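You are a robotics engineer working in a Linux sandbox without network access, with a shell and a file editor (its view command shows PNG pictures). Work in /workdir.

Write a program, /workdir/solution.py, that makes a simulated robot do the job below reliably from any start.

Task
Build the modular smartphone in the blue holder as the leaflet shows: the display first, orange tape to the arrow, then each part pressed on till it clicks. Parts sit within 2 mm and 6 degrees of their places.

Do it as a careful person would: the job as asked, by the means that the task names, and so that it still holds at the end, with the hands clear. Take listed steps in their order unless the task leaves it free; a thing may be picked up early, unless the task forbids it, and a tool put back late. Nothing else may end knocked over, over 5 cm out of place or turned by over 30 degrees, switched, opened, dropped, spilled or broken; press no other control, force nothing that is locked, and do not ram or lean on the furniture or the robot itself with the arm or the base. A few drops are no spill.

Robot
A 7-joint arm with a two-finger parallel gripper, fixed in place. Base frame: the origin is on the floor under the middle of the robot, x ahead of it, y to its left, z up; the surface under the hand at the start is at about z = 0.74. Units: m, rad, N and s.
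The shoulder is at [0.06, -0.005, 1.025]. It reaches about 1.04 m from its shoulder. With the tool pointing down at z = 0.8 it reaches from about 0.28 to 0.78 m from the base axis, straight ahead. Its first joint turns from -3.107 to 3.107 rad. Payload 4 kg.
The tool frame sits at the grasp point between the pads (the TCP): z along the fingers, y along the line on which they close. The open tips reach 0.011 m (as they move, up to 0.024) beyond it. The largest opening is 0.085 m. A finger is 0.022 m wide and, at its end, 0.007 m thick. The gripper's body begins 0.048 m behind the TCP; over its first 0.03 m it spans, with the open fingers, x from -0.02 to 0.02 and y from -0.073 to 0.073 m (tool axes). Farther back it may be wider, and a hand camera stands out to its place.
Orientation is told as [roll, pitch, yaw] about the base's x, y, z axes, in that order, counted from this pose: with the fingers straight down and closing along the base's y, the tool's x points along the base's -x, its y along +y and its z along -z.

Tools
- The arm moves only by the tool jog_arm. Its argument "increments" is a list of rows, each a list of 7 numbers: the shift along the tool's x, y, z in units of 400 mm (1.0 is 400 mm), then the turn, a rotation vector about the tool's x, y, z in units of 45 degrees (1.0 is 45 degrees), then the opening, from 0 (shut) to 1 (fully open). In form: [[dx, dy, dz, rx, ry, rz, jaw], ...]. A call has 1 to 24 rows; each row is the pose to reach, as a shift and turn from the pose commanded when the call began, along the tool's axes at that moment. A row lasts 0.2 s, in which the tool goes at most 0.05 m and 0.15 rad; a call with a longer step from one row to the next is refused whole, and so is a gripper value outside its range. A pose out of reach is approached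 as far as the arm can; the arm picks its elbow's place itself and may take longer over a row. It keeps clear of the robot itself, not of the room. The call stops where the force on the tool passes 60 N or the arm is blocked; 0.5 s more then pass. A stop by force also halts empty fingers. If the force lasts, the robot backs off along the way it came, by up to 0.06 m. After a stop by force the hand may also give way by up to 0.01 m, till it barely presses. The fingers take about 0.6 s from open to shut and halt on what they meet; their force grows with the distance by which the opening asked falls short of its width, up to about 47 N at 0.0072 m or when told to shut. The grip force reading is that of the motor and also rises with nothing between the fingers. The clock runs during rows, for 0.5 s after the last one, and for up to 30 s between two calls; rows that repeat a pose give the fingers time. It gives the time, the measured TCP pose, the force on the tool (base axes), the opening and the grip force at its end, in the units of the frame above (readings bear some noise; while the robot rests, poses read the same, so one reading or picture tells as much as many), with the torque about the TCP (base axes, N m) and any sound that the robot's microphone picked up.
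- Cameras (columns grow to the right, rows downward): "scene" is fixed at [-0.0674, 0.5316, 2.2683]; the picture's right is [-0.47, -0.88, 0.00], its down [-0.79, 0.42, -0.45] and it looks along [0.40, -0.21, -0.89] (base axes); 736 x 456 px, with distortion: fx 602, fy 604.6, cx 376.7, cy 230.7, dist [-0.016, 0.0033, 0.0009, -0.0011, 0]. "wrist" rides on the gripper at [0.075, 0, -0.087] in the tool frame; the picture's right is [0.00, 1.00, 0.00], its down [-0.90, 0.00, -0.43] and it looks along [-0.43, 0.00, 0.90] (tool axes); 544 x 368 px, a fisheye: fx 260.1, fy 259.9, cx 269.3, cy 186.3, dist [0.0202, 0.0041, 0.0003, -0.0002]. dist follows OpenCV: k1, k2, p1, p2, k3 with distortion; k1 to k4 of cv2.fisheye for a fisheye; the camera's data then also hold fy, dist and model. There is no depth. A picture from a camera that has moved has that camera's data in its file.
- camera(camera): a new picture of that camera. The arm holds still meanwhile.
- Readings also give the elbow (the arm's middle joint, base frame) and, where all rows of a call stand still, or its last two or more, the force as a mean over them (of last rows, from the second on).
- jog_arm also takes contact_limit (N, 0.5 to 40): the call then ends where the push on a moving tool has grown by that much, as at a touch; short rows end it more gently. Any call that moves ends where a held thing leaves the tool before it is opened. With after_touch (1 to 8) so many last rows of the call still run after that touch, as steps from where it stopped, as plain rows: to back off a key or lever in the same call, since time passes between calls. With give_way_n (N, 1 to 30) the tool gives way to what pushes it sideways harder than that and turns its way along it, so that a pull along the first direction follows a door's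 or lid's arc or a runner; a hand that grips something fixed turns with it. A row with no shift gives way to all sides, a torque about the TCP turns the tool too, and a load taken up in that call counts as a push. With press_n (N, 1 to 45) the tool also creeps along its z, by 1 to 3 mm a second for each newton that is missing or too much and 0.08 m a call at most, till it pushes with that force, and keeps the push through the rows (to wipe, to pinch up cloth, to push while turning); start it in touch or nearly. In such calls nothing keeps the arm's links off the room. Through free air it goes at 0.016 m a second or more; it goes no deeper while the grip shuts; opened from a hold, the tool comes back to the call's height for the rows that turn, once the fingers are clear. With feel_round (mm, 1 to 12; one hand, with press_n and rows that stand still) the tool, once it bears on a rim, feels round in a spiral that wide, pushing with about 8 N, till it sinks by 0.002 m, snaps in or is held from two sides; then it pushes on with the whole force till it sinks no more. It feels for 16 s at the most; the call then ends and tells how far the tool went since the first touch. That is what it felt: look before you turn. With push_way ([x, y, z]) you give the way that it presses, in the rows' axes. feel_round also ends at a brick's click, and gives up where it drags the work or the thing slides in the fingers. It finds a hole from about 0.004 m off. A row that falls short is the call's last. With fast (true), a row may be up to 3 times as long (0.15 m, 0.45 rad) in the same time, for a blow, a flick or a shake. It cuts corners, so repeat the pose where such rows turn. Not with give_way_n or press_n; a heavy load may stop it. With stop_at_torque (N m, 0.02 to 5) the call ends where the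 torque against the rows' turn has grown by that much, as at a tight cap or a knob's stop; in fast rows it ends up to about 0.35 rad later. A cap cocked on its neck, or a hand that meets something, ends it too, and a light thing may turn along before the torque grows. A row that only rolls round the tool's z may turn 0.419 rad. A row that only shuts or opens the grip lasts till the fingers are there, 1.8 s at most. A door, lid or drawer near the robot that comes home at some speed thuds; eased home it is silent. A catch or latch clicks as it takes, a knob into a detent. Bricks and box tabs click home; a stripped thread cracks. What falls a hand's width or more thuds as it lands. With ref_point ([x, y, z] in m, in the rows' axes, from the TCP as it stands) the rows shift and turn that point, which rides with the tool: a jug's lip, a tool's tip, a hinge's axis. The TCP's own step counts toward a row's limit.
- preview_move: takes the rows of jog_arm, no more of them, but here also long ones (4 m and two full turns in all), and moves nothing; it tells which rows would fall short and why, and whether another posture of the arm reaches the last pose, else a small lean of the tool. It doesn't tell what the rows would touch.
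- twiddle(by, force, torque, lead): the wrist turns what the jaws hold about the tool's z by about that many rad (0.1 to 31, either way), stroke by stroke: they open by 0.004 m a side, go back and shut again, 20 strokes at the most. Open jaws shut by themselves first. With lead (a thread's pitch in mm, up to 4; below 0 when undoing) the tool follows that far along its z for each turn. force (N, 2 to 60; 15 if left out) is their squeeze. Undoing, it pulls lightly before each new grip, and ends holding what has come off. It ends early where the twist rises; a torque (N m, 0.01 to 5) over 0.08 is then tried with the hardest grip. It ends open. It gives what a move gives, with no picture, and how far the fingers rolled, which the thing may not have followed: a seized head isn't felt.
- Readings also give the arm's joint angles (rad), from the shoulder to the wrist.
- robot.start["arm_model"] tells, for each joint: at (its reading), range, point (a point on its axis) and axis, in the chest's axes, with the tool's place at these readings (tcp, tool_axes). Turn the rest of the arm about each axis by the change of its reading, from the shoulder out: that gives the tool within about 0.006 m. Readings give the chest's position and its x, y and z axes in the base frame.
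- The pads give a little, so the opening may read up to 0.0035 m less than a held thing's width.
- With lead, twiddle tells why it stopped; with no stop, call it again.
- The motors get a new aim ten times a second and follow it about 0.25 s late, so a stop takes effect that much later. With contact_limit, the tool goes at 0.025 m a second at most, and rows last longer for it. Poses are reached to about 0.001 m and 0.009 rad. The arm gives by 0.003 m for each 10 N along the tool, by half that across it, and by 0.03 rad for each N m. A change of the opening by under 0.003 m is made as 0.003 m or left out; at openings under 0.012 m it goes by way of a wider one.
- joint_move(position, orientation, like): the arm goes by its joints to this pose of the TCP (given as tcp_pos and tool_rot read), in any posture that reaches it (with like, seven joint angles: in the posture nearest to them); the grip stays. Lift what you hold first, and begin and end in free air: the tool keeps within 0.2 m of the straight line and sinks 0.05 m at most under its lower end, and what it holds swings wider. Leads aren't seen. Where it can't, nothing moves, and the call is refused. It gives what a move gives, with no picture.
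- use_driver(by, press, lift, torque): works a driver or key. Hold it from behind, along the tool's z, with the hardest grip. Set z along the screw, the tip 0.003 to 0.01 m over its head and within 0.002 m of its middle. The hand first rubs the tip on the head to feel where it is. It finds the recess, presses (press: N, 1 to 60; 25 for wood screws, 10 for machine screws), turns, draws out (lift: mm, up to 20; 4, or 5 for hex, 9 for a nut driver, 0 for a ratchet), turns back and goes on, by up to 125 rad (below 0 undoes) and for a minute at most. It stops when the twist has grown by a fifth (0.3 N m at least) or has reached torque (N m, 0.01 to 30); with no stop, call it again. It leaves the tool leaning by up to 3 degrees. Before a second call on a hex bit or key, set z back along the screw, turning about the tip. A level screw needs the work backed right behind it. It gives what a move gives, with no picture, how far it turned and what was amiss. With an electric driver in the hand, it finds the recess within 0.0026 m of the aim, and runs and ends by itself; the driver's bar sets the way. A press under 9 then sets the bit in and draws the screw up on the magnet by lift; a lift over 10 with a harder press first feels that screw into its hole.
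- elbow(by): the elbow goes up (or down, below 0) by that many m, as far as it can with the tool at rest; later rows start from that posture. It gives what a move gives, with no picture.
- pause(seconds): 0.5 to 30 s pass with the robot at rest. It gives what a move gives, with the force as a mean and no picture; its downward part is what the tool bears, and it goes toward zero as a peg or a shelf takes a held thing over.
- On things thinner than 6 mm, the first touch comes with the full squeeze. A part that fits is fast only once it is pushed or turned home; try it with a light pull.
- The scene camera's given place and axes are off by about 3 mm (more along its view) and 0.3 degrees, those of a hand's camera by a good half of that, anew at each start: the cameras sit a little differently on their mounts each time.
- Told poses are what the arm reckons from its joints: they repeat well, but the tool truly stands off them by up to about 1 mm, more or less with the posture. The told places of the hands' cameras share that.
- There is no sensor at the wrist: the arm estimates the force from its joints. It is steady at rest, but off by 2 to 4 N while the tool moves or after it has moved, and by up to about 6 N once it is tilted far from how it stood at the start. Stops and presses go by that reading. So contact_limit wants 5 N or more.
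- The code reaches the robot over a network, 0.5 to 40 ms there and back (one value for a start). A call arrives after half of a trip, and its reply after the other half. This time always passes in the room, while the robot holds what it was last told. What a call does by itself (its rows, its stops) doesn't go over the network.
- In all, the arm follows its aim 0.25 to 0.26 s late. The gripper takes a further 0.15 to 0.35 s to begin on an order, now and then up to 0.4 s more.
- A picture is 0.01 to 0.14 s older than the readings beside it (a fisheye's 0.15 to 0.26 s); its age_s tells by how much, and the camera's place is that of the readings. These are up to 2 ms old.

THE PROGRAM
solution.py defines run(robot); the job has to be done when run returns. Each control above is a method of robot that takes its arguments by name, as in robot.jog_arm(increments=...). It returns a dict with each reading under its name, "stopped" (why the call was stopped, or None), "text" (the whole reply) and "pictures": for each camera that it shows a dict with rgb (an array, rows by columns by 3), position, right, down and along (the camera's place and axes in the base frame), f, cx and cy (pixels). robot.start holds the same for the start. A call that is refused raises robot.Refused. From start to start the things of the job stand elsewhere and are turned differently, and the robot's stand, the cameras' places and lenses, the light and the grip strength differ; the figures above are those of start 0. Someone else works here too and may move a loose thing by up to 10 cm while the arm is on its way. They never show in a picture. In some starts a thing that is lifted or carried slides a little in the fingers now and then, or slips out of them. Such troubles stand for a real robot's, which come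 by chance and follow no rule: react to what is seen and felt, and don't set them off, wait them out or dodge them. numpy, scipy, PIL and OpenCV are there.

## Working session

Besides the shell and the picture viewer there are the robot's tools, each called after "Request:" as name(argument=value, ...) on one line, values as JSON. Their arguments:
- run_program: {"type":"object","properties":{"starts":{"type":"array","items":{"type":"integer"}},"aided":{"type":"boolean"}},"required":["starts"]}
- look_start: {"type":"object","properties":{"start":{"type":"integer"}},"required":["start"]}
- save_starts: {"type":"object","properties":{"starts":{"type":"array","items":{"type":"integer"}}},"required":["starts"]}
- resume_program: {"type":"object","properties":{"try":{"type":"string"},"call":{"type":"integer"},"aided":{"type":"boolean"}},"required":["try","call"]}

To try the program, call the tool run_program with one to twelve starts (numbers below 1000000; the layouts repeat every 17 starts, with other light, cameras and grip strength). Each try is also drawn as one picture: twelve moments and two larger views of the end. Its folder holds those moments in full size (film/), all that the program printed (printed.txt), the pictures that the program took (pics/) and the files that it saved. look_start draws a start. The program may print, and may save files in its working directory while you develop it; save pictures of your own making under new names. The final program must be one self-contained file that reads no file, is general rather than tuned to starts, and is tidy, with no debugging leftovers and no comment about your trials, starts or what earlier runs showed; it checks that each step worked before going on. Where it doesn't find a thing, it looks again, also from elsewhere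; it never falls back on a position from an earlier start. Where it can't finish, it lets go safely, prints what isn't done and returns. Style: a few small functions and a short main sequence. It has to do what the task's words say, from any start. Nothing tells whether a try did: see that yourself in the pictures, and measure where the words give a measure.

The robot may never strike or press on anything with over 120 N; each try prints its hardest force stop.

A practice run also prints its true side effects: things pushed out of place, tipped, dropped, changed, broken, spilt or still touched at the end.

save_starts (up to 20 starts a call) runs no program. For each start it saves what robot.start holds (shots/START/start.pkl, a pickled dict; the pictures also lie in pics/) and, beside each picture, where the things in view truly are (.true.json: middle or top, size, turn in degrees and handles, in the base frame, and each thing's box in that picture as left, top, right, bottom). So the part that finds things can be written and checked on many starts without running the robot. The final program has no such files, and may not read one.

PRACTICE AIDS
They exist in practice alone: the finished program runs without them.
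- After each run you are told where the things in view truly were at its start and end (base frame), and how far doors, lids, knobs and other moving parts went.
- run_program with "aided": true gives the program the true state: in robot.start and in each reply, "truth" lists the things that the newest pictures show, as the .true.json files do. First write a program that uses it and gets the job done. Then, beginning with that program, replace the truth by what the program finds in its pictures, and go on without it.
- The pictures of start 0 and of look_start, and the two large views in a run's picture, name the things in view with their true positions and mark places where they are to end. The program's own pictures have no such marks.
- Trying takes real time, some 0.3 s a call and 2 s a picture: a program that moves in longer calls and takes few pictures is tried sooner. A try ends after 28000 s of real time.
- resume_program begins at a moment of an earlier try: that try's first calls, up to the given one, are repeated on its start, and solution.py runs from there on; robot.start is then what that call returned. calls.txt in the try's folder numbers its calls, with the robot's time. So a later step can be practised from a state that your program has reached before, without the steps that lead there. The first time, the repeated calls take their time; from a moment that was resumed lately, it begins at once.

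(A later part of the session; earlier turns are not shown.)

```bash
cd /workdir && cat src/g_bench.py
```

```text
# ---------------------------------------------------------------- finding the parts

SURE, LIKELY, POSSIBLE = 0.7, 0.5, 0.4
ON_RIM = 2.8 * MM
STAND_SHARE, LOOSE_TOP = 0.72, 0.76
HOLDER_HULL = grid(np.linspace(-0.085, 0.085, 9), np.linspace(-0.048, 0.048, 5), [-0.016, 0])
# From the holder's middle: the station's extent, and the foot of the leaflet, which leans back by so much.
STATION_X, STATION_Y, LEAFLET_X, LEAFLET_LEAN = (-0.25, 0.35), (-0.45, 0.34), 0.125, 0.45
LANES = np.arange(-0.5, 0.5, 0.005)


def ring_marks(pictures, places):
    """From 0 to 1 for each place: a dark rim, round a dark or glaring middle, stands out from bare ground on all sides.
    Views that slant a little count most."""
    rays = about('z', np.arange(12) * np.pi / 6)[:, :, 0]
    sums, weights = np.zeros((2, len(places)))
    for picture in pictures:
        distances = apart(places, picture.eye)
        near = distances < 0.35
        circles = np.float32([places[near, None] + rays * radius * MM for radius in (2, 6.2, 10.5)])
        middle, rim, beyond = picture.brightness(circles)
        contrast = np.clip([1 - rim / beyond, np.maximum(1 - middle / beyond, (middle - 210) / 80)], 0, 0.5).sum(0)
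        ground = picture.shows(circles[2], GROUND)
        weight = picture.sees(circles[2]).all(1) * distances[near] ** 2 / (0.01 + distances[near] ** 2) ** 3
        sums[near] += weight / (1 / (contrast * ground + 0.03)).mean(1)
        weights[near] += weight
    return sums / (weights + 1)


class Terrain:
    """A raster of heights: the table's, and those of the things on it whose shapes and places are known."""

    def __init__(self, pad):
        ranges = np.arange(*STATION_X, MM), np.arange(*STATION_Y, MM)
        self.places, self.counts = pad.centre + grid(*ranges, [0]), np.array([len(steps) for steps in ranges])
        self.heights = np.full(len(self.places), TABLE)
        for layer in HOLDER.layers[:2] + STOPS:
            self.add(layer, pad.moved(-UP * HOLDER.size[2]))

    def add(self, layer, base):
        """Enter a layer of a thing whose underside has this pose."""
        cells = outside(layer, (self.places - base.centre) @ base.axes / MM) < 0
        self.heights[cells] = np.maximum(self.heights[cells], base.centre[2] + layer.top * MM)

    def under(self, points):
        steps = np.int32((points[:, :2] - self.places[0, :2]) / MM + 0.5).clip(0, self.counts - 1)
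        return self.heights[steps @ [1, self.counts[0]]]


class Bench:
    """The holder's pad, the parts fitted so far, and pictures of the bench in which to look for the others."""

    def __init__(self, hand):
        self.hand, self.fitted, self.taken, self.close = hand, 0, set(), []
        self.blocked, self.bezel_shift = np.ones_like(LANES), STILL
        self.pad = calibrate(hand, find_holder(hand))
        self.terrain = Terrain(self.pad)
        self.survey(0)

    def seat(self, part):
        seat = self.pad.carrying(Pose(np.array(part.seat) * MM + UP * part.shape.size[2] / 2, np.eye(3)))
        return seat.moved(self.bezel_shift) if part.shape is RING else seat

    def sits(self, part, pose):
        """Whether a part lies in its seat, though perhaps not yet pressed home."""
        inner = pose.within(self.seat(part))
        turn = 0 if part.shape.round else wrap(inner.yaw, np.pi if part.turnable else 2 * np.pi)
        return apart(inner.centre, STILL) < 1.6 * MM and abs(inner.centre[2]) < ON_RIM and abs(turn) < 0.08 and inner.tilt < 0.1

    def measure_bezel(self):
        """No ribs guide a lens ring, so its seat is moved by how far the close views show the bezel off its place."""
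        seat = self.seat(BEZEL)
        seen = fit(Shape(4, BEZEL.shape.layers[0]), seat, self.close, LYING)
        self.bezel_shift = at_height(seen.centre - seat.centre, 0).clip(-1.2 * MM, 1.2 * MM)

    def on_holder(self, points, margin):
        u, v, _ = np.abs((points - self.pad.centre) @ self.pad.axes).T
        return (u < 0.085 + margin) & (v < 0.048 + margin)

    def note_fitted(self, part):
        self.terrain.add(part.shape.layers[0], self.seat(part).moved(-UP * part.shape.size[2] / 2))
        self.fitted += 1

    def note_taken(self, part, pose):
        """A part's stand, somewhat smaller than the part, stays behind when it is first taken."""
        self.emptied.append(pose.centre)
        if part.name not in self.taken and self.on_stand(part, pose):
            self.terrain.add(Layer('mat', *part.shape.size[:2] * STAND_SHARE / MM, 0, top=0), Pose(at_height(pose.centre, STAND), pose.axes))
        self.taken.add(part.name)

    def floor(self, points):
        """The terrain's height under these points, or a mat's where the close views show one."""
        on_mat = np.mean([picture.shows(points * [1, 1, 0] + UP * MAT, GREEN_MAT) for picture in self.close], 0) > 0.45
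        return np.maximum(self.terrain.under(points), MAT * on_mat)

    def cluttered(self, points):
        """From 0 to 1 for each point: a loose thing may lie over it, as no close view shows bare ground behind that space."""
        spaces = points + UP * np.array([1, 4, 7, 10, 13])[:, None, None] * MM
        bare = np.max([picture.shows(spaces, GROUND) for picture in self.close], 0)
        return ((1 - bare) * (spaces[..., 2] < LOOSE_TOP)).max(0)

    def grounds(self, p, reach, pitch):
        """Places round p on which a part may rest: the table, mats and stands, or the holder and what is fitted in it."""
        places = area(at_height(p, 0), reach, pitch)
        on = self.on_holder(places, 0)
        return np.vstack([places[on] + np.outer(self.terrain.under(places[on]), UP)] + [places[~on] + UP * z for z in (TABLE, MAT, STAND)])

    def on_stand(self, part, pose):
        return abs(pose.centre[2] - part.shape.half_height(pose.axes) - STAND) < 3 * MM and not self.on_holder(pose.centre, 0)

    def past_leaflet(self, points):
        """How far these points lie behind the plane of the leaflet, and whether something stands in their lanes."""
        x, y, z = (points - self.pad.centre).T
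        return np.maximum(x - LEAFLET_X - LEAFLET_LEAN * z, 0), np.interp(y, LANES, self.blocked) > 0

    def risk(self, tool, opening):
        """0 if the arm reaches a pose with the hand clear of the leaflet and over the things on the bench, else more."""
        hull = tool.place(hand_hull(opening))
        low = np.where(self.on_holder(hull, 0.025), 0.028, 0.003) + self.pad.centre[2] - hull[:, 2]
        return strain(tool) + 30 * np.prod(self.past_leaflet(hull), 0).max() + 200 * max(0, *low[4:])

    def travel(self, goal, step=0.04):
        """Move through free air, keeping in front of the leaflet on the way to and from places beside it."""
        ends = [self.hand.pose, goal] if apart(self.hand.pose.centre, goal.centre) > 0.02 else []
        depths = [self.past_leaflet(tool.place(hand_hull(OPEN)))[0].max() for tool in ends]
        stages = [tool.moved(np.array([-depth, 0, 0])) for tool, depth in zip(ends, depths) if depth > 0.02]
        return all(self.hand.travel(stage, step) for stage in stages + [goal])

    def look_from(self, tool):
        self.hand.rise(TRAVEL)
        self.hand.opening = OPEN
        if self.hand.reply['joint angles'][5] < 0.1:
            self.hand.unwind()
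        self.travel(tool)
        picture = self.hand.look()
        picture.holder = picture.cover(self.pad.place(HOLDER_HULL))
        return picture

    def survey(self, shift):
        """Take pictures of the whole station, from places shifted by so much, and see where the table behind it is bare."""
        sideways = np.array([0.3, 0.15, 0, -0.15, -0.3]) + shift
        stations = [(-0.2, y, 0.3) for y in sideways] + [(-0.03, sideways[-1], 0.9)] + [(-0.03, y, 0.4) for y in sideways[::-1]]
        self.emptied = []
        self.pictures = [self.look_from(viewpoint(at_height(self.pad.centre + [x - abs(shift) / 2, y, 0], 0.87), np.pi, pitch))
                         for x, y, pitch in stations]
        self.map_lanes()

    def map_lanes(self):
        strips = at_height(self.pad.centre, TABLE) + grid(np.arange(0.17, 0.27, 0.005), LANES, [0])
        bare = np.max([picture.bare_table(strips).reshape(len(LANES), -1).mean(1) for picture in self.pictures], 0)
        self.blocked = np.convolve(bare < 0.9, np.ones(5), 'same')

    def close_views(self, p, span):
        """Three pictures of a thing of this span at p: from the middle, and from both sides, where it glares less."""
        side = np.copysign([0, 0.085, 0], self.hand.pose.centre[1] - p[1])
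        pictures = []
        for aside in (side, -side, STILL):
            views = [(0.3 * pitch + 4 * back, Pose(at_height(p + aside - [np.sin(pitch) * 0.05 + back, 0, 0], TRAVEL + span / 7),
                                                   tool_axes([0, pitch, np.pi])))
                     for pitch, back in grid(np.arange(0, 0.8, 0.05), np.arange(0, 0.2, 0.02))]
            pictures.insert(0, self.look_from(min(views, key=lambda view: view[0] + self.risk(view[1], OPEN))[1]))
        return pictures

    def guesses(self, part, pictures, rests, holder_too):
        """Where these pictures seem to show a part, best first."""
        pitch = part.shape.pitch
        places = self.pad.centre + grid(np.arange(*STATION_X, pitch), np.arange(*STATION_Y, pitch), [0])
        places[:, 2] = np.maximum(self.terrain.under(places) + 3 * MM, MAT + 3 * MM * (part.shape is not RING))
        places = places[(np.prod(self.past_leaflet(places), 0) < 0.03) & (holder_too | ~self.on_holder(places, 3 * MM))]
        if part.shape is RING:
            found = [(mark, place) for mark, place in zip(ring_marks(pictures, places), places) if mark > 0.3]
        else:
            found = [(mark, pose.centre) for picture in pictures
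                     for mark, pose in search(part.shape, [picture], places[apart(places, picture.eye) < 0.22], rests)]
        seen = [] if holder_too else list(self.emptied)
        for mark, place in sorted(found, key=lambda entry: -entry[0]):
            if mark > 0.3 and all(apart(place, other) > 0.015 for other in seen):
                seen.append(place)
                yield place

    def inspect(self, part, p, reach, near):
        """Look closely for a part within reach of p; gives its mark, 0 if it is another part, and its pose.
        Lying in its seat, or on a stand if it hasn't been handled, counts for it."""
        shape, seat = part.shape, self.seat(part)
        self.close = self.close_views(p, shape.size.max())
        places = self.grounds(p, reach + shape.size.max() / 4, shape.pitch / (1.5 if shape.round else 1))
        mark, pose, expected = 0, None, False
        for rests, freedom, turns, weight in shape.postures(near):
            if mark > (0.35 if expected else min(SURE, 0.85 * weight)):
                continue
            found = sorted(search(shape, self.close, places, rests, freedom, turns), key=lambda at: -at[0] * self.solidity(shape, at[1]))
            found = [seen for _, seen in found if not self.is_fitted(seen)][:1]
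            if weight == 1 and part.clicks and apart(p, seat.centre) < 3 * MM:
                found.append(seat.moved(UP * MM))
            for own, seen in (polish(shape, seen, self.close, freedom) for seen in found):
                own *= weight * self.solidity(shape, seen)
                if own > mark:
                    mark, pose, expected = own, seen, weight == 1 and (self.sits(part, seen) or not near and self.on_stand(part, seen))
        if not pose or self.is_fitted(pose) or (mark < SURE or pose.tilt > 0.1) and self.rival_mark(part, pose) > mark:
            return 0, None
        return mark + 0.08 * expected, pose

    def solidity(self, shape, pose):
        """Less than 1 for a pose on the holder whose upper side doesn't stand out over what has been fitted there."""
        spots = pose.place(shape.spots[shape.spots[:, 3:6] @ pose.axes[2] > 0.55, :3])
        proud = np.percentile(spots[:, 2] - self.terrain.under(spots), 25)
        return np.clip(0.7 + proud / (3 * MM), 0.5, 1) if self.on_holder(pose.centre, 0) else 1

    def is_fitted(self, pose):
        """Whether this is where one of the small parts has been fitted."""
        return any(np.linalg.norm(pose.centre - self.seat(part).centre) < 3 * MM for part in PARTS[2:self.fitted])

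    def rival_mark(self, part, pose):
        """The best mark that another loose part, standing upright, gets at this place in the close views."""
        marks = [0]
        for shape in {other.shape for other in PARTS[self.fitted:]} - {part.shape}:
            places = area(at_height(pose.centre, STAND), shape.size.max() / 2, shape.pitch)
            marks += [mark for mark, rival in search(shape, self.close, places, UPRIGHT)[:1]
                      if (np.abs(pose.within(rival).centre) < shape.size / 2 + [0, 0, 4 * MM]).all()]
        return max(marks)

    def leads(self, part, near):
        """Ever wider searches for a part, each as the places at which to look closely and how far round them."""
        if near is None:
            yield self.guesses(part, self.pictures, UPRIGHT, False), 0.02
            yield self.guesses(part, self.pictures, part.shape.rests, False), 0.02
        else:
            yield [near.centre], 0.04
            yield self.guesses(part, self.close, part.shape.rests, True), 0.02
        for shift in (0.04, -0.04, 0):
            self.survey(shift)
            yield self.guesses(part, self.pictures, part.shape.rests, True), 0.02

    def locate(self, part, near):
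        """The pose of a part, measured in close views; near is about how it was let go, if it has been handled."""
        for places, reach in self.leads(part, near):
            best, pose = POSSIBLE, None
            for p in islice(places, 5):
                mark, seen = self.inspect(part, p, reach, near)
                if mark > LIKELY and apart(seen.centre, p) < 0.025:
                    return seen
                if mark > best:
                    best, pose = mark, seen
            if pose:
                mark, pose = self.inspect(part, pose.centre, 0.01, near)
                if mark > POSSIBLE:
                    return pose
        raise Unfinished(f'the {part.name} was not found')

    def free_place(self, shape, pose):
        """A place on the table in front of the holder with room for a thing and the fingers, away from where it lies now."""
        middle = at_height(self.pad.centre, TABLE) - [0.11, 0, 0]
        picture, table = min(self.pictures, key=lambda picture: apart(picture.eye, middle)), area(middle, 0.16, 2 * MM)
        things = np.vstack([table[~picture.bare_table(table)], area(at_height(pose.centre, TABLE), 5 * MM, 2 * MM)])
        places = area(middle, 0.075, 5 * MM)
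        room = np.minimum(cKDTree(things).query(places, 6)[0][:, -1], max(shape.size.max() / 2, 0.035) + 0.015)
        return places[np.argmax(room - 0.1 * apart(places, middle))]
```

```bash
cd /workdir && cat src/i_task.py src/d_parts.py
```

```text
# ---------------------------------------------------------------- fitting the parts

ATTEMPTS = 24
SNAP_FORCE, RING_FORCE = 47, 34
STOPPING_WAY = 0.025


def take(bench, part, pose, way):
    """Grip a part, feeling for the ground first if that is close under the fingertips. Gives how far the tool is then off the
    planned grip, or None if the fingers could not get round the part or don't hold it."""
    hand, goal, up = bench.hand, way.take, upward(way.take)
    hand.opening = way.width + 8 * MM
    lowest, lowest_open = (goal.place(hand_hull(opening))[:, 2].min() for opening in (way.width, hand.opening))
    over = goal.moved(up * (max(pose.centre[2] + part.shape.half_height(pose.axes), LOOSE_TOP) + 4 * MM - lowest))
    if not bench.travel(Pose(at_height(over.centre, max(TRAVEL, over.centre[2])), over.axes)):
        return None
    hand.go(over.moved(UP * 2 * MM), step=0.012)
    hand.settle(over)
    if not hand.go(goal.moved(up * MM), step=1.2 * MM, contact_limit=7):
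        if bite(part.shape, pose, hand.pose, way.width) < MM:
            return None
        hand.go(hand.pose.moved(up * MM))
    error = 0
    if lowest - way.ground < 2 * MM:
        error = hand.press(goal.moved(up * (way.ground - lowest_open)), 5, deepest=2.5 * MM)
        error = error if error > -2.5 * MM else -0.5 * MM
    hand.settle(goal.moved(up * error))
    hand.set_opening(way.width - (4 if part.thin else 8) * MM)
    if hand.holds(way.width):
        return Pose(hand.pose.within(goal.moved(up * min(error, 0.5 * MM))).centre * [1, 0, 1], np.eye(3))


def carry(bench, part, held, way):
    """Bring the held part, low over the bench, to just over where it is put; False if it was lost on the way."""
    hand = bench.hand
    corners = np.vstack([held.place(box(part.shape.size)), hand_hull(way.width)])
    shares = np.linspace(0, 1, 5) if np.linalg.norm(way.take.turn_to(way.put)) > 0.3 else [1]
    leans = product(np.linspace(tool_angles(way.take), tool_angles(way.put), 9), shares)
    hang = max(-(corners @ tool_axes(angles * share)[2]).min() for angles, share in leans)
    height = bench.pad.centre[2] + max(0.018, part.seat[2] * MM + 0.008) + hang
    now = hand.pose
    stages = [(Pose(at_height(now.centre, max(height, now.centre[2] + 0.008)), now.axes), 0.012),
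              (Pose(at_height(way.put.centre, height), way.put.axes), 0.02), (way.put.moved(UP * 0.008), 0.005)]
    for goal, step in stages:
        arrived = bench.travel(goal, step)
        if not hand.holds(way.width):
            return False
        if not arrived:
            raise Unfinished(f'the arm could not bring the {part.name} to its place')
    hand.settle(way.put.moved(UP * 0.0075))
    return hand.holds(way.width)


def release(hand, more=6 * MM):
    hand.set_opening(hand.reply['gripper_width'] + more)
    hand.rise(TRAVEL)


def press_home(bench, part):
    """Press the part that lies in its seat with the shut fingertips; a lens ring has to be worked in."""
    hand, seat = bench.hand, bench.seat(part)
    top = seat.centre + UP * (part.shape.layers[0].top * MM - part.shape.size[2] / 2)
    holds = grid(seat.yaw + np.array([0, np.pi]), np.arange(0, 0.5, 0.1))
    if part.shape is RING:
        holds = [(np.pi - STROKES * STROKE_TURN / 2, 0)]
    goals = [grip_at(top, yaw, pitch, 0, centred(pitch, 0.2 * MM)) for yaw, pitch in holds]
    goal = min(goals, key=lambda tool: bench.risk(tool, 0) - tool.tilt + 0.01 * np.linalg.norm(hand.pose.turn_to(tool)))
    hand.opening = 0
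    hand.travel(Pose(at_height(goal.centre, TRAVEL), goal.axes))
    hand.go(goal.moved(UP * 0.01), step=0.01)
    hand.settle(goal.moved(UP * 0.007))
    snaps = hand.snaps
    if hand.press(goal, 6) < 4 * MM and hand.snaps == snaps:
        if part.shape is RING:
            hand.work_in(goal, RING_FORCE)
        else:
            hand.press(goal, SNAP_FORCE + 3)
    hand.rise(TRAVEL)


def put_in(bench, part, way):
    """Lower the held part into its seat and press it home. One that would slip in the jaws is let go before it is pressed,
    and a lens ring is left to be looked at first."""
    hand, snaps = bench.hand, bench.hand.snaps
    slips = part.thin or part.shape.round
    height = hand.press(way.put, 5, deepest=MM)
    if not slips and hand.snaps == snaps and hand.holds(way.width):
        hand.press(way.put, SNAP_FORCE if height < ON_RIM else 12, deepest=MM)
    release(hand)
    if slips and part.shape is not RING and part.clicks and hand.snaps == snaps and height < ON_RIM:
        press_home(bench, part)


def move(bench, part, pose, failed):
    """Take a part and put it in its seat, or aside; gives about how it lies afterwards."""
    hand, way = bench.hand, plan(bench, part, pose, failed)
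    failed.append(way)
    offset = take(bench, part, pose, way)
    if offset is None:
        release(hand)
        return pose
    bench.note_taken(part, pose)
    held, way = pose.within(way.take.carrying(offset)), way._replace(put=way.put.carrying(offset))
    if not carry(bench, part, held, way):
        lost = hand.pose.carrying(held)
        release(hand)
        return lost.moved((pose.centre - lost.centre) * STOPPING_WAY / max(STOPPING_WAY, apart(pose.centre, lost.centre)))
    failed.clear()
    if way.seats:
        put_in(bench, part, way)
    else:
        hand.press(way.put.moved(UP * MM), 4, deepest=0)
        release(hand, 0.014)
    return way.put.carrying(held)


def find(bench, part, near):
    """Locate a part. One that was stood on its edge looks much the same from both sides, so it faces as it was put."""
    pose = bench.locate(part, near)
    if near and abs(pose.axes[2, 2]) < 0.5 and pose.axes[:, 2] @ near.axes[:, 2] < -0.5:
        return pose.moved(STILL, UP * np.pi)
    return pose


def install(bench, part):
    """Fit a part, from wherever it lies, till it is heard to click or, if it has no catch, seen to sit. One that sits is
    pressed, and set in anew if that fails. If something is heard to pop out, the parts before it are pressed again too."""
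    hand, near, failed, pressed = bench.hand, None, [], False
    clicks, pops = hand.clicks, hand.pops
    for _ in range(ATTEMPTS):
        pose = find(bench, part, near)
        if part.shape is RING and apart(pose.centre, bench.seat(part).centre) < 0.01:
            bench.measure_bezel()
        pressed = bench.sits(part, pose) and not pressed
        if pressed and not part.clicks:
            return
        near = pose if pressed else move(bench, part, pose, failed)
        for loose in PARTS[bench.fitted:0:-1][:3 if hand.pops > pops else 1] if pressed else []:
            if hand.clicks <= clicks:
                press_home(bench, loose)
        if hand.clicks > clicks:
            return
    raise Unfinished(f'the {part.name} could not be fitted')


def put_down(hand):
    """Lower whatever the hand holds till it touches something, and let go."""
    if hand.reply['grasp_force'] > 4 and hand.reply['gripper_width'] > 3 * MM:
        hand.go(Pose(at_height(hand.pose.centre, TABLE), hand.pose.axes), step=2 * MM, contact_limit=7)
    release(hand)


def run(robot):
    hand, bench = Hand(robot), None
    try:
        bench = Bench(hand)
        for part in PARTS:
            install(bench, part)
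            bench.note_fitted(part)
    except (Unfinished, robot.Refused) as problem:
        print(f'Stopped: {problem}. Not fitted:', ', '.join(part.name for part in PARTS[bench.fitted if bench else 0:]))
    put_down(hand)
    hand.rise(0.9)
# ---------------------------------------------------------------- the holder and the parts, as the leaflet shows them

HOLDER = Shape(16, Layer('blue', 170, 96, 6.4, top=8), Layer('black', 122, 48, 4.3, bottom=8, top=16),
               *(disc('grey', 6.25, u, v, top=9.1) for u, v in grid([-78, 78], [-41, 41])))
STOPS = [Layer('grey', length, width, 0, u * along, v * across, top=21)
         for length, width, u, v in [(10, 7, 55.5, 33.7), (7, 10, 70.7, 18)] for along, across in grid([-1, 1], [-1, 1])]
ARROW = grid([74.5, 76, 77.5], [-1.5, 0, 1.5], [0]) * MM
TAPE = Layer('orange', 14, 30, 0.3, 50)
SOCKETS = [Layer(colour, 4, 6, 0.3, u, v)
           for colour, u, v in [('purple', 12.8, 17), ('gold', 12.8, 1), ('red', 12.8, -16), ('copper', -12.8, -2)]]
RING = Shape(4, disc('black', 13.6), disc('light', 11.4), disc('glass', 8.2))

# seat: the place of the part's underside, in mm from the middle of the pad's top, u towards the arrow.
# across: the part's axis along which the jaws close. tips: the fingertips' height over its underside (mm).
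# thin: it is gripped lightly and pressed home only after it has been let go.
Part = namedtuple('Part', 'name shape seat across tips turnable thin clicks', defaults=[True, False, True])
PARTS = [
    Part('display', Shape(2.7, Layer('black', 134, 60, 7), Layer('slate', 120, 50, 2), TAPE), (0, 0, 0), 1, -2,
         turnable=False, thin=True, clicks=False),
    Part('core frame', Shape(4.6, Layer('grey', 134, 60, 7, top=2.3), TAPE, Layer('copper', 59, 9, 0.3, -10)), (0, 0, 2.7), 1, -2,
         turnable=False, thin=True),
    Part('vibration motor', Shape(6, disc('grey', 12), disc('red', 7.6)), (-54, -18, 5), 0, 1.5),
    Part('charging port', Shape(6, Layer('blue', 16, 14, 0.8), Layer('grey', 6.4, 8.4, 0.3, -4.8)), (-54, -2, 5), 0, 1.5, turnable=False),
    Part('speaker', Shape(6, Layer('black', 16, 16, 1.2)), (-54, 16, 5), 0, 1.5),
    Part('module bracket', Shape(5, Layer('grey', 18, 53.5, 0.5, bottom=3.5, top=4.8)), (-54, 0, 8), 0, -0.7),
    Part('logic board', Shape(3, Layer('green', 41, 52, 0.8, top=1.6), *SOCKETS), (42.7, 0, 5), 1, -2, turnable=False, thin=True),
    Part('SIM holder', Shape(5, Layer('grey', 12, 14, 0.8), Layer('gold', 8, 10, 0.3)), (29.9, -17, 7), 0, 0.5),
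    Part('radio shield', Shape(5, Layer('copper', 12, 9, 0.8)), (29.9, -2, 7), 0, 0.5),
    Part('processor shield', Shape(5, Layer('grey', 12, 18, 0.8)), (29.9, 15, 7), 0, 0.5),
    Part('earpiece', Shape(5, Layer('red', 12, 16, 0.8), Layer('grey', 7, 12.5, 2)), (55.5, -16, 7), 0, 0.5),
    Part('zoom camera', Shape(5, Layer('gold', 12, 11, 0.8), disc('dark', 8.2)), (55.5, 1, 7), 0, 0.5),
    Part('wide camera', Shape(5, Layer('purple', 12, 14, 0.8), disc('dark', 9.4)), (55.5, 17, 7), 0, 0.5),
    Part('battery', Shape(6, Layer('grey', 56, 42, 1), Layer('gold', 4, 41, 0.3, 26)), (-10, 0, 5), 1, 1.5, turnable=False),
    Part('charging coil', Shape(5, Layer('black', 40, 45.6, 0.5, bottom=3.5), disc('copper', 36.4), disc('dark', 15)), (-12, 0, 8), 1, 0),
    Part('back shell', Shape(10, Layer('teal', 134, 60, 7), disc('dark', 8.5, 55.5, 17), disc('dark', 8.5, 55.5, 1)), (0, 0, 5), 1, 3,
         turnable=False),
    Part('camera bezel', Shape(4, Layer('grey', 17, 33, 3, top=3), disc('dark', 9, 0, 8), disc('dark', 9, 0, -8)), (55.5, 9, 15), 0, -2,
         thin=True),
    Part('first lens ring', RING, (55.5, 17, 18), 0, -0.3),
    Part('second lens ring', RING, (55.5, 1, 18), 0, -0.3),
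]
BEZEL = PARTS[-3]
```

```bash
cd /workdir && cat src/h_grips.py; cat dev/t41.py dev/drop_small.py dev/wrap.py dev/P.py
```

```text
# ---------------------------------------------------------------- planning grips

# A way to move a part: the tool's poses where it takes it and puts it, the width gripped, the height of the ground that is to be
# felt for first (0 for none), and whether the part goes to its seat.
Way = namedtuple('Way', 'take put width ground seats')
FINGER_EDGE, OVER_GROUND = 0.011, 0.2 * MM
RIGHTING_UP, RIGHTING_DOWN = np.radians([57, -47])
# A lens ring looks round, but catches only near every eighth of a turn; so each new grip twists it on a little.
TWIST = np.radians(9)


def forward(yaw):
    """The level direction from the fingers to the camera."""
    return tool_axes([0, 0, yaw])[:, 0]


def upward(tool):
    """The steepest way up between the fingers, for a unit of height."""
    way = UP - tool.axes[:, 1] * tool.axes[2, 1]
    return way / way[2]


def grip_at(spot, yaw, pitch, width, behind, roll=0):
    """The tool pose with the fingertips' lowest corners so far behind a spot, and level with it."""
    axes = about('ZX', [yaw, roll]) @ tool_axes([0, pitch, 0])
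    return Pose(spot - forward(yaw) * behind - axes @ [-FINGER_EDGE, 0, tip_reach(width)], axes)


def centred(pitch, gap):
    """How far behind a spot the fingertips' corners go for their middles, or edges so far over them, to be at it."""
    return min(FINGER_EDGE, gap / np.tan(pitch + 1e-6))


def grip_yaws(shape, pose, across):
    """The tool's yaws at which the jaws close along this axis of a part."""
    if shape.round and abs(pose.axes[2, 2]) > 0.9:
        return pose.yaw + np.arange(8) * np.pi / 4
    return heading(pose.axes[:, across]) + np.array([0.5, 1.5]) * np.pi


def fingertips(tool, width):
    """Points across one fingertip and then the other, on their way in to a part's width."""
    gaps = np.outer([-1, 1], width / 2 + np.array([-1, 2, 6, 10]) * MM).ravel()
    return tool.place(grid(np.linspace(-0.012, 0.012, 9), gaps, [tip_reach(width)]))


def bite(shape, pose, tool, width):
    """How far both fingers reach down a part's sides."""
    side = pose.within(tool).place(shape.sides)
    side = side[(np.abs(side[:, 0]) < FINGER_EDGE) & (np.abs(side[:, 1]) > width / 2 - 3 * MM)]
    return tip_reach(width) - max(side[sign * side[:, 1] > 0, 2].min(initial=1) for sign in (1, -1))


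def tip_spot(bench, part, pose, tips):
    """The spot under a part's middle at which the fingertips are so high over its underside, yet off the ground,
    and the height of that ground if it is the table or a mat."""
    bottom = pose.centre[2] - part.shape.half_height(pose.axes)
    on_stand, on_holder = bench.on_stand(part, pose), bench.on_holder(pose.centre, 0)
    raised = on_stand or on_holder and part.shape is RING
    return at_height(pose.centre, bottom + (tips if raised else max(tips, OVER_GROUND))), 0 if on_stand or on_holder else bottom


def seat_ways(bench, part, pose):
    """Ways to take an upright part straight to its seat, with their costs."""
    shape, seat = part.shape, bench.seat(part)
    width, length = shape.size[part.across], shape.size[1 - part.across]
    period = (np.pi / 2 if width == length else np.pi) if part.turnable else 2 * np.pi
    level = Pose(pose.centre, about('z', seat.yaw + (TWIST if shape.round else wrap(pose.yaw - seat.yaw, period))))
    spot, ground = tip_spot(bench, part, pose, part.tips * MM)
    least = 20 if part.thin and not bench.on_stand(part, pose) else 0
    shifts = np.array([0, 20, 40, 51] if length > 0.1 else [0, -2, 2, -4, 4, -6, 6] if length < 0.02 else [0, -11, 11]) * MM
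    for yaw, pitch, shift, flip in product(grip_yaws(shape, level, part.across), np.radians(np.arange(least, 56, 5)),
                                           shifts, [0, np.pi][:1 + part.turnable]):
        if shape.round:
            level = Pose(pose.centre, about('z', yaw + (1 - part.across) * np.pi / 2))
        behind = centred(pitch, (0.5 if shape.round else 1.2) * MM) + shift
        if shift <= 0 <= behind or pitch == 0 or length > 0.04:
            take = grip_at(spot, yaw, pitch, width, behind)
            put = Pose(seat.centre, seat.axes @ about('z', flip)).carrying(take.within(level))
            cost = pitch + abs(shift) * (15 if length > 0.1 else 40) + 0.1 * flip * (not shape.round)
            yield cost, Way(take, put, width, ground, True)


def rightings(bench, part, pose, across):
    """Grips with which a part that lies on its side or upside down is turned towards upright: cost, way, and last pitch."""
    shape, width = part.shape, part.shape.size[across]
    spot, ground = tip_spot(bench, part, pose, OVER_GROUND)
    for yaw in grip_yaws(shape, pose, across) if pose.tilt > 0.8 else []:
        half, facing = np.abs(forward(yaw) @ pose.axes) @ shape.size / 2, forward(yaw) @ pose.axes[:, 2]
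        if facing > 0.6:
            cost, pitch, end, behind = 1, 0, RIGHTING_UP, half + MM
        elif facing < -0.6:
            cost, pitch, end, behind = 1.3, 0, RIGHTING_DOWN, 2 * FINGER_EDGE - half - MM
        elif pose.axes[2, 2] < -0.8:
            cost, pitch, end = 1.3 + 20 * half, RIGHTING_UP, RIGHTING_DOWN if half > 0.012 else RIGHTING_UP - np.pi / 2
            behind = -0.5 * MM if shape.round else half - 3 * MM
        else:
            continue
        yield cost, Way(grip_at(spot, yaw, pitch, width, behind), None, width, ground, False), end


def lifts(bench, part, pose, across):
    """Grips that just lift a part, however it leans, with the jaws level or rolled with it and as deep as the ground allows:
    cost, way, and the last pitch, which levels it."""
    size, axes = part.shape.size, pose.axes.T
    along, third = sorted({0, 1, 2} - {across}, key=lambda axis: abs(axes[axis, 2]))
    level = np.cross(UP, axes[along]) * np.sign(np.cross(UP, axes[along]) @ axes[across])
    shifts = np.unique(np.linspace(-1, 1, 9) * max(0, size[along] / 2 - 9 * MM))
    for share, sign, pitch, shift in product((0, 0.5, 1), (1, -1), (0, 0.3, 0.5)[part.thin:], shifts):
        line = sign * ((1 - share) * level + share * axes[across])
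        line /= np.linalg.norm(line)
        yaw, width = heading(line) - np.pi / 2, np.abs(axes @ line) @ size
        take = grip_at(pose.centre + shift * axes[along], yaw, pitch, width, centred(pitch, MM), np.arcsin(line[2]))
        up = upward(take)
        take = take.moved(-up * (np.abs(axes[[across, third]] @ up) @ size[[across, third]] / 2 + 2 * MM))
        tips = fingertips(take, width)
        room = (tips[:, 2] - bench.floor(tips)).min()
        take = take.moved(up * max(0, OVER_GROUND - room))
        ground = take.place(hand_hull(width))[:, 2].min() - max(room, OVER_GROUND)
        levelling = pitch - np.arcsin(axes[along, 2]) * np.sign(axes[along] @ forward(yaw))
        end = np.clip(levelling, 0, 0.9)
        askew = 3 * np.linalg.norm(np.cross(line, axes[across])) + abs(line[2]) + abs(levelling - end)
        yield 4 + 0.5 * pitch + 20 * abs(shift) + askew, Way(take, None, width, ground, False), end


def aside_ways(bench, part, pose):
    """Ways to put a part on the free table, on the way turning it towards upright if the grip allows, with their costs."""
    shape, place = part.shape, bench.free_place(part.shape, pose)
    if shape.round:
        pose = Pose(pose.centre, pose.axes @ about('z', np.arctan2(-pose.axes[2, 0], pose.axes[2, 1])))
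    yaws = heading(place - SHOULDER) + np.radians([45, -45, 60, -60, 75, -75])
    later = [0.1 * abs(yaw - yaws.mean()) + bench.risk(grip_at(place, yaw + np.pi, RIGHTING_UP, 0.02, 0), 0.02) / 9 for yaw in yaws]
    for across in np.flatnonzero((4.5 * MM < shape.size) & (shape.size < 0.07) & (np.abs(pose.axes[2]) < 0.7)):
        for cost, way, end in chain(rightings(bench, part, pose, across), lifts(bench, part, pose, across)):
            inner = pose.within(way.take)
            corners = np.vstack([inner.place(box(shape.size)), hand_hull(way.width)])
            for yaw, extra in zip(yaws, later):
                axes = tool_axes([0, end, yaw + np.pi * (end >= 0)])
                yield cost + extra, way._replace(put=Pose(at_height(place - axes @ inner.centre, TABLE - (corners @ axes[2]).min()), axes))


def hazards(bench, part, pose, way):
    """The cost of a shallow bite, of things in the fingers' way, and of poses that are hard to reach."""
    total = np.clip(3 - bite(part.shape, pose, way.take, way.width) / MM, 0, 3) ** 2
    cluttered = bench.cluttered(fingertips(way.take, way.width + 7 * MM))
    total += 20 * max(0, cluttered.reshape(2, -1).mean(1).max() - 0.05)
    for tool, slack in ((way.take, 0), (way.put, 2 * MM)):
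        tips = fingertips(tool, way.width + slack)
        sunk = (bench.terrain.under(tips) - tips[:, 2]).max() / MM + min(part.tips, 0) - 0.2
        total += np.interp(sunk, [0, 1, 11], [0, 1, 4]) + bench.risk(tool, way.width + 8 * MM) + 0.05 * abs(tool_angles(tool)[2] - 3.9)
    return total


def alike(way, other):
    """Whether two ways take a part at much the same place and across the same line."""
    tips = [take.place(UP * tip_reach(way.width)) for take in (way.take, other.take)]
    return apart(*tips) < 0.015 and abs(way.take.axes[:, 1] @ other.take.axes[:, 1]) > 0.9


def plan(bench, part, pose, failed):
    """The best way to move a part, unlike the grips that have failed."""
    level = pose.tilt < np.clip(4 * MM / part.shape.size.max(), 0.07, 0.2)
    least, best = np.inf, None
    for cost, way in chain(seat_ways(bench, part, pose) if level else [], aside_ways(bench, part, pose)):
        cost += 2.5 * sum(alike(way, other) for other in failed)
        if cost < least and (cost := cost + hazards(bench, part, pose, way)) < least:
            least, best = cost, way
    if not best:
        raise Unfinished(f'the {part.name} lies so that it cannot be gripped')
    return best


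# offline re-run of logged inspect calls: t41.py 'glob' [filter regex]
from P import *
import re,os
from multiprocessing import Pool
def cases(pat,flt=''):
    out=[]
    for d in sorted(glob.glob('/workdir/runs/'+pat+'*')):
        if not os.path.exists(d+'/trace.txt'): continue
        part=None
        for l in open(d+'/trace.txt'):
            if l.startswith('=='): part=l[3:l.index('#')].strip(); handled=False
            if ' plan ' in l: handled=True
            m=re.match(r'\s*inspect #(\d+) at \[(.*?)\]',l)
            if m and part and re.search(flt,d.split('/')[-1]+' '+part+' '+l): out.append((d,part,int(m[1]),np.array(m[2].split(),float)*MM,l.strip(),handled))
    return out
LC={}
def setup(case):
    d,name,n,p,line,_=case
    if d not in LC: LC.clear(); LC[d]=load(d)
    L=LC[d]; k=[q.name for q in PARTS].index(name)
    l=[l for l in open(d+'/trace.txt') if l.strip().startswith('calibrate')][-1]; v=[float(x) for x in re.findall(r'-?[\d.]+',l)[:4]]
    b=Bench.__new__(Bench); b.pad=Pose(np.array(v[:3])*MM,about('z',np.radians(v[3]))); b.fitted=0; b.emptied=[]; b.bezel_shift=STILL; b.terrain=Terrain(b.pad); b.blocked=np.ones_like(LANES); b.taken=set()
    for q in PARTS[:k]: b.note_fitted(q)
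    E=[e for e in L if 'cam' in e and e['n']>n and 'inspect' in e['stack']][:3]
    close=[pic(e) for e in E][::-1]
    for q in close: q.holder=q.cover(b.pad.place(HOLDER_HULL))
    b.close=close; b.close_views=lambda *a:close
    T=[t for e in E for t in e.get('truth') or [] if t['name']==NAMES[k]]
    t=min(T,key=lambda t:apart(np.array(t['centre']),p)) if T else None
    return b,PARTS[k],p,t
def one(case):
    b,part,p,t=setup(case); t0=time.time()
    m,pose=b.inspect(part,p,0.02 if t is None or apart(np.array(t['centre']),p)<0.015 else 0.04,Pose(p,about('z',np.radians(t['yaw']) if t else 0)) if case[5] else None)
    s='%s %s #%d %.1fs: %.2f'%(case[0][-11:],part.name[:9],case[2],time.time()-t0,m); bad=t is not None and apart(np.array(t['centre']),p)<0.04
    if pose and t:
        e=(pose.centre-t['centre'])*1e3; y=np.degrees(wrap(pose.yaw-np.radians(t['yaw']),np.pi if part.turnable else 2*np.pi))
        bad=np.abs(e).max()>2.4 or abs(np.degrees(pose.tilt)-t['tilt'])>8 or (t['tilt']<5 and not part.shape.round and abs(y)>3 and part.name!='speaker')
        s+=' err %s y%.0f t%.0f/%d'%(e.round(1),y,np.degrees(pose.tilt),t['tilt'])
    elif pose: bad=m>0.4; s+=' ghost'
    return bad or (t is not None and pose is not None and m<0.5),s
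if __name__=='__main__':
    C=cases(sys.argv[1],sys.argv[2] if len(sys.argv)>2 else '')
    R=Pool(2).map(one,C,chunksize=4)
    for bad,s in R:
        if bad or os.environ.get('V'): print('BAD' if bad else '   ',s)
    print(len(R),'cases',sum(r[0] for r in R),'bad')
ALLPARTS=True
# drop harness: large parts only, each let fall once on its way
SMALL=('vibration motor','charging port','speaker','SIM holder','radio shield','processor shield','earpiece','zoom camera','wide camera','first lens ring','second lens ring')
if not globals().get('ALLPARTS'):
    NAMES=[n for n,p in zip(NAMES,PARTS) if p.name not in SMALL]; PARTS[:]=[p for p in PARTS if p.name not in SMALL]
DROPPED={p.name for p in PARTS if p.name not in SMALL}; _go=Hand.go
def _dropgo(s,goal,step=0.04,**o):
    if 'carry' in STACK and step==0.02 and ST['part'] not in DROPPED and apart(goal.centre,s.pose.centre)>0.05:
        DROPPED.add(ST['part'])
        rng=np.random.default_rng(int(abs(s.pose.centre.sum())*1e7)%100000)
        now=s.pose; shift=goal.centre-now.centre; start=tool_angles(now); swing=tool_angles(goal)-start
        count=int(max(np.linalg.norm(shift)/step,np.abs(swing).sum()/0.14))+1
        k=int(rng.integers(1,min(count,22)+1)); rows=[]
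        for i in range(1,k+3):
            f=min(i/count,1); t=now.turn_to(Pose(None,tool_axes(start+swing*f)))
            rows.append([*(shift*f@now.axes/0.4),*(t@now.axes/(np.pi/4)),min(1,(s.opening+(i>k-1)*0.016)/OPEN)])
        s.opening=rows[-1][-1]*OPEN
        s.note(s.robot.jog_arm(increments=np.array(rows).tolist())); s.reply['stopped']='the held thing left the tool'
        say('   DROP at %d/%d'%(k,count))
        return False
    return _go(s,goal,step,**o)
Hand.go=_dropgo
CAP=450


# ================================================================ development tracing
import pickle, time, traceback, functools
np.set_printoptions(suppress=True, precision=1, linewidth=220)
NAMES=['display module','core frame','vibration motor','charging port module','speaker module','module bracket','logic board','sim holder','radio shield','processor shield','earpiece module','zoom camera','wide camera','slim battery','charging coil','teal back shell','camera bezel','lens ring','lens ring']
CAP=500
LOG=[]; OUT=[]; STACK=[]; ST={'truth':[], 'part':None, 'n':0}
def say(*a): OUT.append(' '.join(str(x) for x in a))
class Proxy:
    def __init__(s, r): s.r=r; s.start=r.start; s.Refused=r.Refused
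    def __getattr__(s, name):
        def call(**kw):
            if ST['n']>4000 or ST['n']-ST.get('n0',0)>(1300 if 'ring' in str(ST['part']) else CAP): raise RuntimeError('cap')
            rep=getattr(s.r,name)(**kw); ST['n']+=1
            e={k:v for k,v in rep.items() if k not in('pictures','text')}
            e.update(call=name,kw=kw,stack=tuple(STACK),part=ST['part'],n=ST['n'])
            if name=='camera':
                c=rep['pictures'][kw['camera']]; e['cam']=dict(c,rgb=cv2.imencode('.png',c['rgb'])[1]); ST['truth']=rep.get('truth') or []
                h=ST.get('hand')
                if h: e.update(mount=h.mount.copy(),gains=h.gains,width=h.reply['gripper_width'])
            if rep.get('stopped') or rep.get('heard'): say('     #%d'%ST['n'],'/'.join(STACK[-3:]),'t=%.0f'%rep['time_s'],rep.get('stopped') or '',rep.get('heard') or '',np.array(rep['tcp_pos'])*1e3,rep['wrist_force'])
            LOG.append(e); return rep
        return call
def fp(p): return '%s y%.1f t%.0f'%(p.centre*1e3,np.degrees(p.yaw),np.degrees(p.tilt))
def vs_truth(part,p):
    name=NAMES[[q.name for q in PARTS].index(part.name)]
    T=[t for t in ST['truth'] if t['name']==name]
    if not T or p is None: return ''
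    t=min(T,key=lambda t:apart(np.array(t['centre']),p.centre))
    return 'err %s y%.1f (tilt %s)'%((p.centre-t['centre'])*1e3,np.degrees(wrap(p.yaw-np.radians(t['yaw']),np.pi if part.turnable else 2*np.pi)),t['tilt'])
def trace(owner,name,show=None):
    get=(lambda:owner[name]) if isinstance(owner,dict) else (lambda:getattr(owner,name))
    try: f=get()
    except (KeyError,AttributeError): return
    @functools.wraps(f)
    def g(*a,**k):
        STACK.append(name); n0=ST['n']
        if name=='install': ST['part']=a[1].name; ST['n0']=ST['n']; say('==',a[1].name,'#%d'%ST['n'],'t=%.0f'%a[0].hand.reply['time_s'])
        try: r=f(*a,**k)
        finally: STACK.pop()
        if show:
            try: say('  '+' '*len(STACK)+name,show(r,n0,*a,**k))
            except Exception as e: say('trace error',name,repr(e))
        return r
    if isinstance(owner,dict): owner[name]=g
    else: setattr(owner,name,g)
def show_press(r,n0,h,goal,force,**k):
    L=[e for e in LOG if e['n']>n0 and 'tcp_pos' in e]; off=np.mean(h.offsets,0)
    return 'F%s -> %s | '%(force,r if not isinstance(r,float) else round(r*1e3,1))+' '.join('%s%d'%((np.array(e['tcp_pos'])+off-goal.centre)*1e3,e['wrist_force'][2]) for e in L[-4:]).replace('[ ','[').replace('  ',' ')
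G=globals()
def ang(t): return '%s@%s'%((t.centre*1e3).round(0).astype(int).tolist(),np.degrees(tool_angles(t))[1:].round(0).astype(int).tolist())
trace(G,'calibrate',lambda r,n0,h,ho:'%s mount %s %s'%(fp(r),h.mount[:3]*1e3,np.degrees(h.mount[3:]).round(2).tolist()))
trace(Bench,'inspect',lambda r,n0,b,part,p,*a,**k:'#%d at %s -> %.2f '%(n0,(p*1e3).round(0),r[0])+(fp(r[1])+' '+vs_truth(part,r[1]) if r[1] else ''))
trace(Bench,'rival_mark',lambda r,n0,*a:'%.2f'%r)
trace(Bench,'survey',lambda r,n0,b,*a,**k:'')
trace(G,'plan',lambda r,n0,*a:'%s -> %s w%.0f %s'%(ang(r.take),ang(r.put),r.width*1e3,'' if r.seats else 'ASIDE roll %.0f bite %.1f'%(np.degrees(np.arcsin(r.take.axes[2,1])),bite(a[1].shape,a[2],r.take,r.width)*1e3)))
trace(G,'take',lambda r,n0,b,part,pose,way:'%s e %s w %.1f F %.0f'%(r is not None,(b.hand.pose.centre-way.take.centre)*1e3,b.hand.reply['gripper_width']*1e3,b.hand.reply['grasp_force']))
def ring_truth(p):
    T=[t for t in LOG[-1].get('truth') or ST['truth'] if t['name']=='lens ring' and apart(np.array(t['centre']),p)<0.006]
    return [(t['yaw'],t['tilt'],t['centre'][2]) for t in T]
def show_work(r,n0,h,goal,force):
    L=[e for e in LOG if e['n']>n0 and 'increments' in e['kw'] and len(e['kw']['increments'])==12]; off=np.mean(h.offsets,0)
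    return 'strokes %d snaps %d | '%(len(L),h.snaps)+' '.join('%s%d'%((np.array(e['tcp_pos'])+off-goal.centre)*1e3,e['wrist_force'][2]) for e in L[::3]+L[-1:]).replace('[ ','[').replace('  ',' ')+' %s'%ring_truth(goal.centre)
trace(Hand,'work_in',show_work)
trace(Bench,'measure_bezel',lambda r,n0,b:'%s'%(b.bezel_shift*1e3))
trace(G,'correct_aim',lambda r,n0,b,part,pose:'%s ring %s true %s'%(b.aim*1e3,(pose.centre-b.seat(part).centre)*1e3,[t['yaw'] for t in ST['truth'] if t['name']=='lens ring' and apart(np.array(t['centre']),pose.centre)<0.005]))
trace(Hand,'unwind',lambda r,n0,h:'#%d'%n0)
trace(G,'carry',lambda r,n0,b,*a,**k:'%s w %.1f F %.0f'%(r,b.hand.reply['gripper_width']*1e3,b.hand.reply['grasp_force']))
trace(Hand,'press',show_press)
for _n in('install','release','press_home','put_in','find_holder'): trace(G,_n)
_init=Hand.__init__
def _i(s,r): _init(s,r); ST['hand']=s
Hand.__init__=_i
#EXTRA
_run=run
def run(robot):
    t0=time.time(); c0=time.process_time()
    try: _run(Proxy(robot))
    except Exception: say(traceback.format_exc()); print('EXC',traceback.format_exc()[-300:])
    finally:
        open('trace.txt','w').write('\n'.join(OUT)+'\n'); pickle.dump(LOG,open('log.pkl','wb'))
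        print('calls',ST['n'],'snaps',ST['hand'].snaps,'pops',ST['hand'].pops,'last',ST['part'],'real %.0f cpu %.0f'%(time.time()-t0,time.process_time()-c0))
import glob,pickle,time,sys
sys.path.insert(0,'/workdir/dev')
for f in sorted(glob.glob('/workdir/src/[a-z]_*.py')): exec(compile(open(f).read(),f,'exec'))
np.set_printoptions(suppress=True,precision=2,linewidth=220)
NAMES=['display module','core frame','vibration motor','charging port module','speaker module','module bracket','logic board','sim holder','radio shield','processor shield','earpiece module','zoom camera','wide camera','slim battery','charging coil','teal back shell','camera bezel','lens ring','lens ring']
def save(name, im): cv2.imwrite('/workdir/view/' + name, np.ascontiguousarray(np.clip(im,0,255).astype(np.uint8)[..., ::-1]))
def sheet(ims,n,name='a.png'):
    ims=list(ims)
    while len(ims)%n: ims.append(ims[0]*0)
    save(name,np.vstack([np.hstack(ims[i:i+n]) for i in range(0,len(ims),n)]))
def overlay(pic,shape,pose,size=240,label=''):
    e=shape.edges[in_view(shape.edges,(pic.eye-pose.centre)@pose.axes)]
    q=pic.project(pose.place(e[:,:3])); c=(q.max(0)+q.min(0))/2; k=size/((q.max(0)-q.min(0)).max()*1.15+10)
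    M=np.array([[k,0,size/2-k*c[0]],[0,k,size/2-k*c[1]]])
    im=np.clip(cv2.warpAffine(pic.rgb,M,(size,size),flags=cv2.INTER_CUBIC),0,255).astype(np.uint8)
    for p in q@M[:,:2].T+M[:,2]: cv2.circle(im,tuple(np.int32(p*8)),10,(255,0,255),-1,cv2.LINE_AA,3)
    cv2.putText(im,label,(2,12),0,0.42,(255,255,0),1,cv2.LINE_AA)
    return im
def load(run):
    run=glob.glob('/workdir/runs/'+run+'*')[0] if '/' not in run else run
    L=pickle.load(open(run+'/log.pkl','rb'))
    g=white_balance(cv2.imdecode([e for e in L if 'cam' in e][0]['cam']['rgb'],1)) if 'find_holder' in [e for e in L if 'cam' in e][0]['stack'] else [e['gains'] for e in L if e.get('gains') is not None][-1]
    for e in L:
        if 'cam' in e: e['gains']=g
    return L
def pic(e,mount=None):
    c=dict(e['cam'],rgb=cv2.imdecode(e['cam']['rgb'],1))
    return Picture(c,e['mount'] if mount is None else mount,e['gains'],e['width'])
def cams(L,fn=None,part=None):
    return [e for e in L if 'cam' in e and (fn is None or (e['stack'] and e['stack'][-1]==fn)) and (part is None or e['part']==part)]
class FakeHand: pass

def ortho(pics,c,xr=(-0.3,0.24),yr=(-0.48,0.48),res=0.001,z=0.748):
    xs=np.arange(xr[1],xr[0],-res); ys=np.arange(yr[1],yr[0],-res)
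    X,Y=np.meshgrid(xs,ys,indexing='ij'); P=np.stack([X+c[0],Y+c[1],0*X+z],-1)
    best=np.full(X.shape,9.); out=np.zeros(X.shape+(3,),np.float32)
    for p in pics:
        q=np.float32(p.project(P)); ok=p.clear[p.cells(P)]; d=np.linalg.norm(P-p.eye,axis=-1); d[~ok]=9
        m=d<best; out[m]=cv2.remap(p.rgb,q,None,cv2.INTER_CUBIC)[m]; best[m]=d[m]
    return out
def holder_of(run):
    import re
    l=[l for l in open(glob.glob('/workdir/runs/'+run+'*')[0]+'/trace.txt') if 'fit_mount' in l][-1]
    v=[float(x) for x in re.findall(r'-?[\d.]+',l)[:4]]
    return Pose(np.array(v[:3])*1e-3+UP*0.008,about('z',np.radians(v[3])))
```

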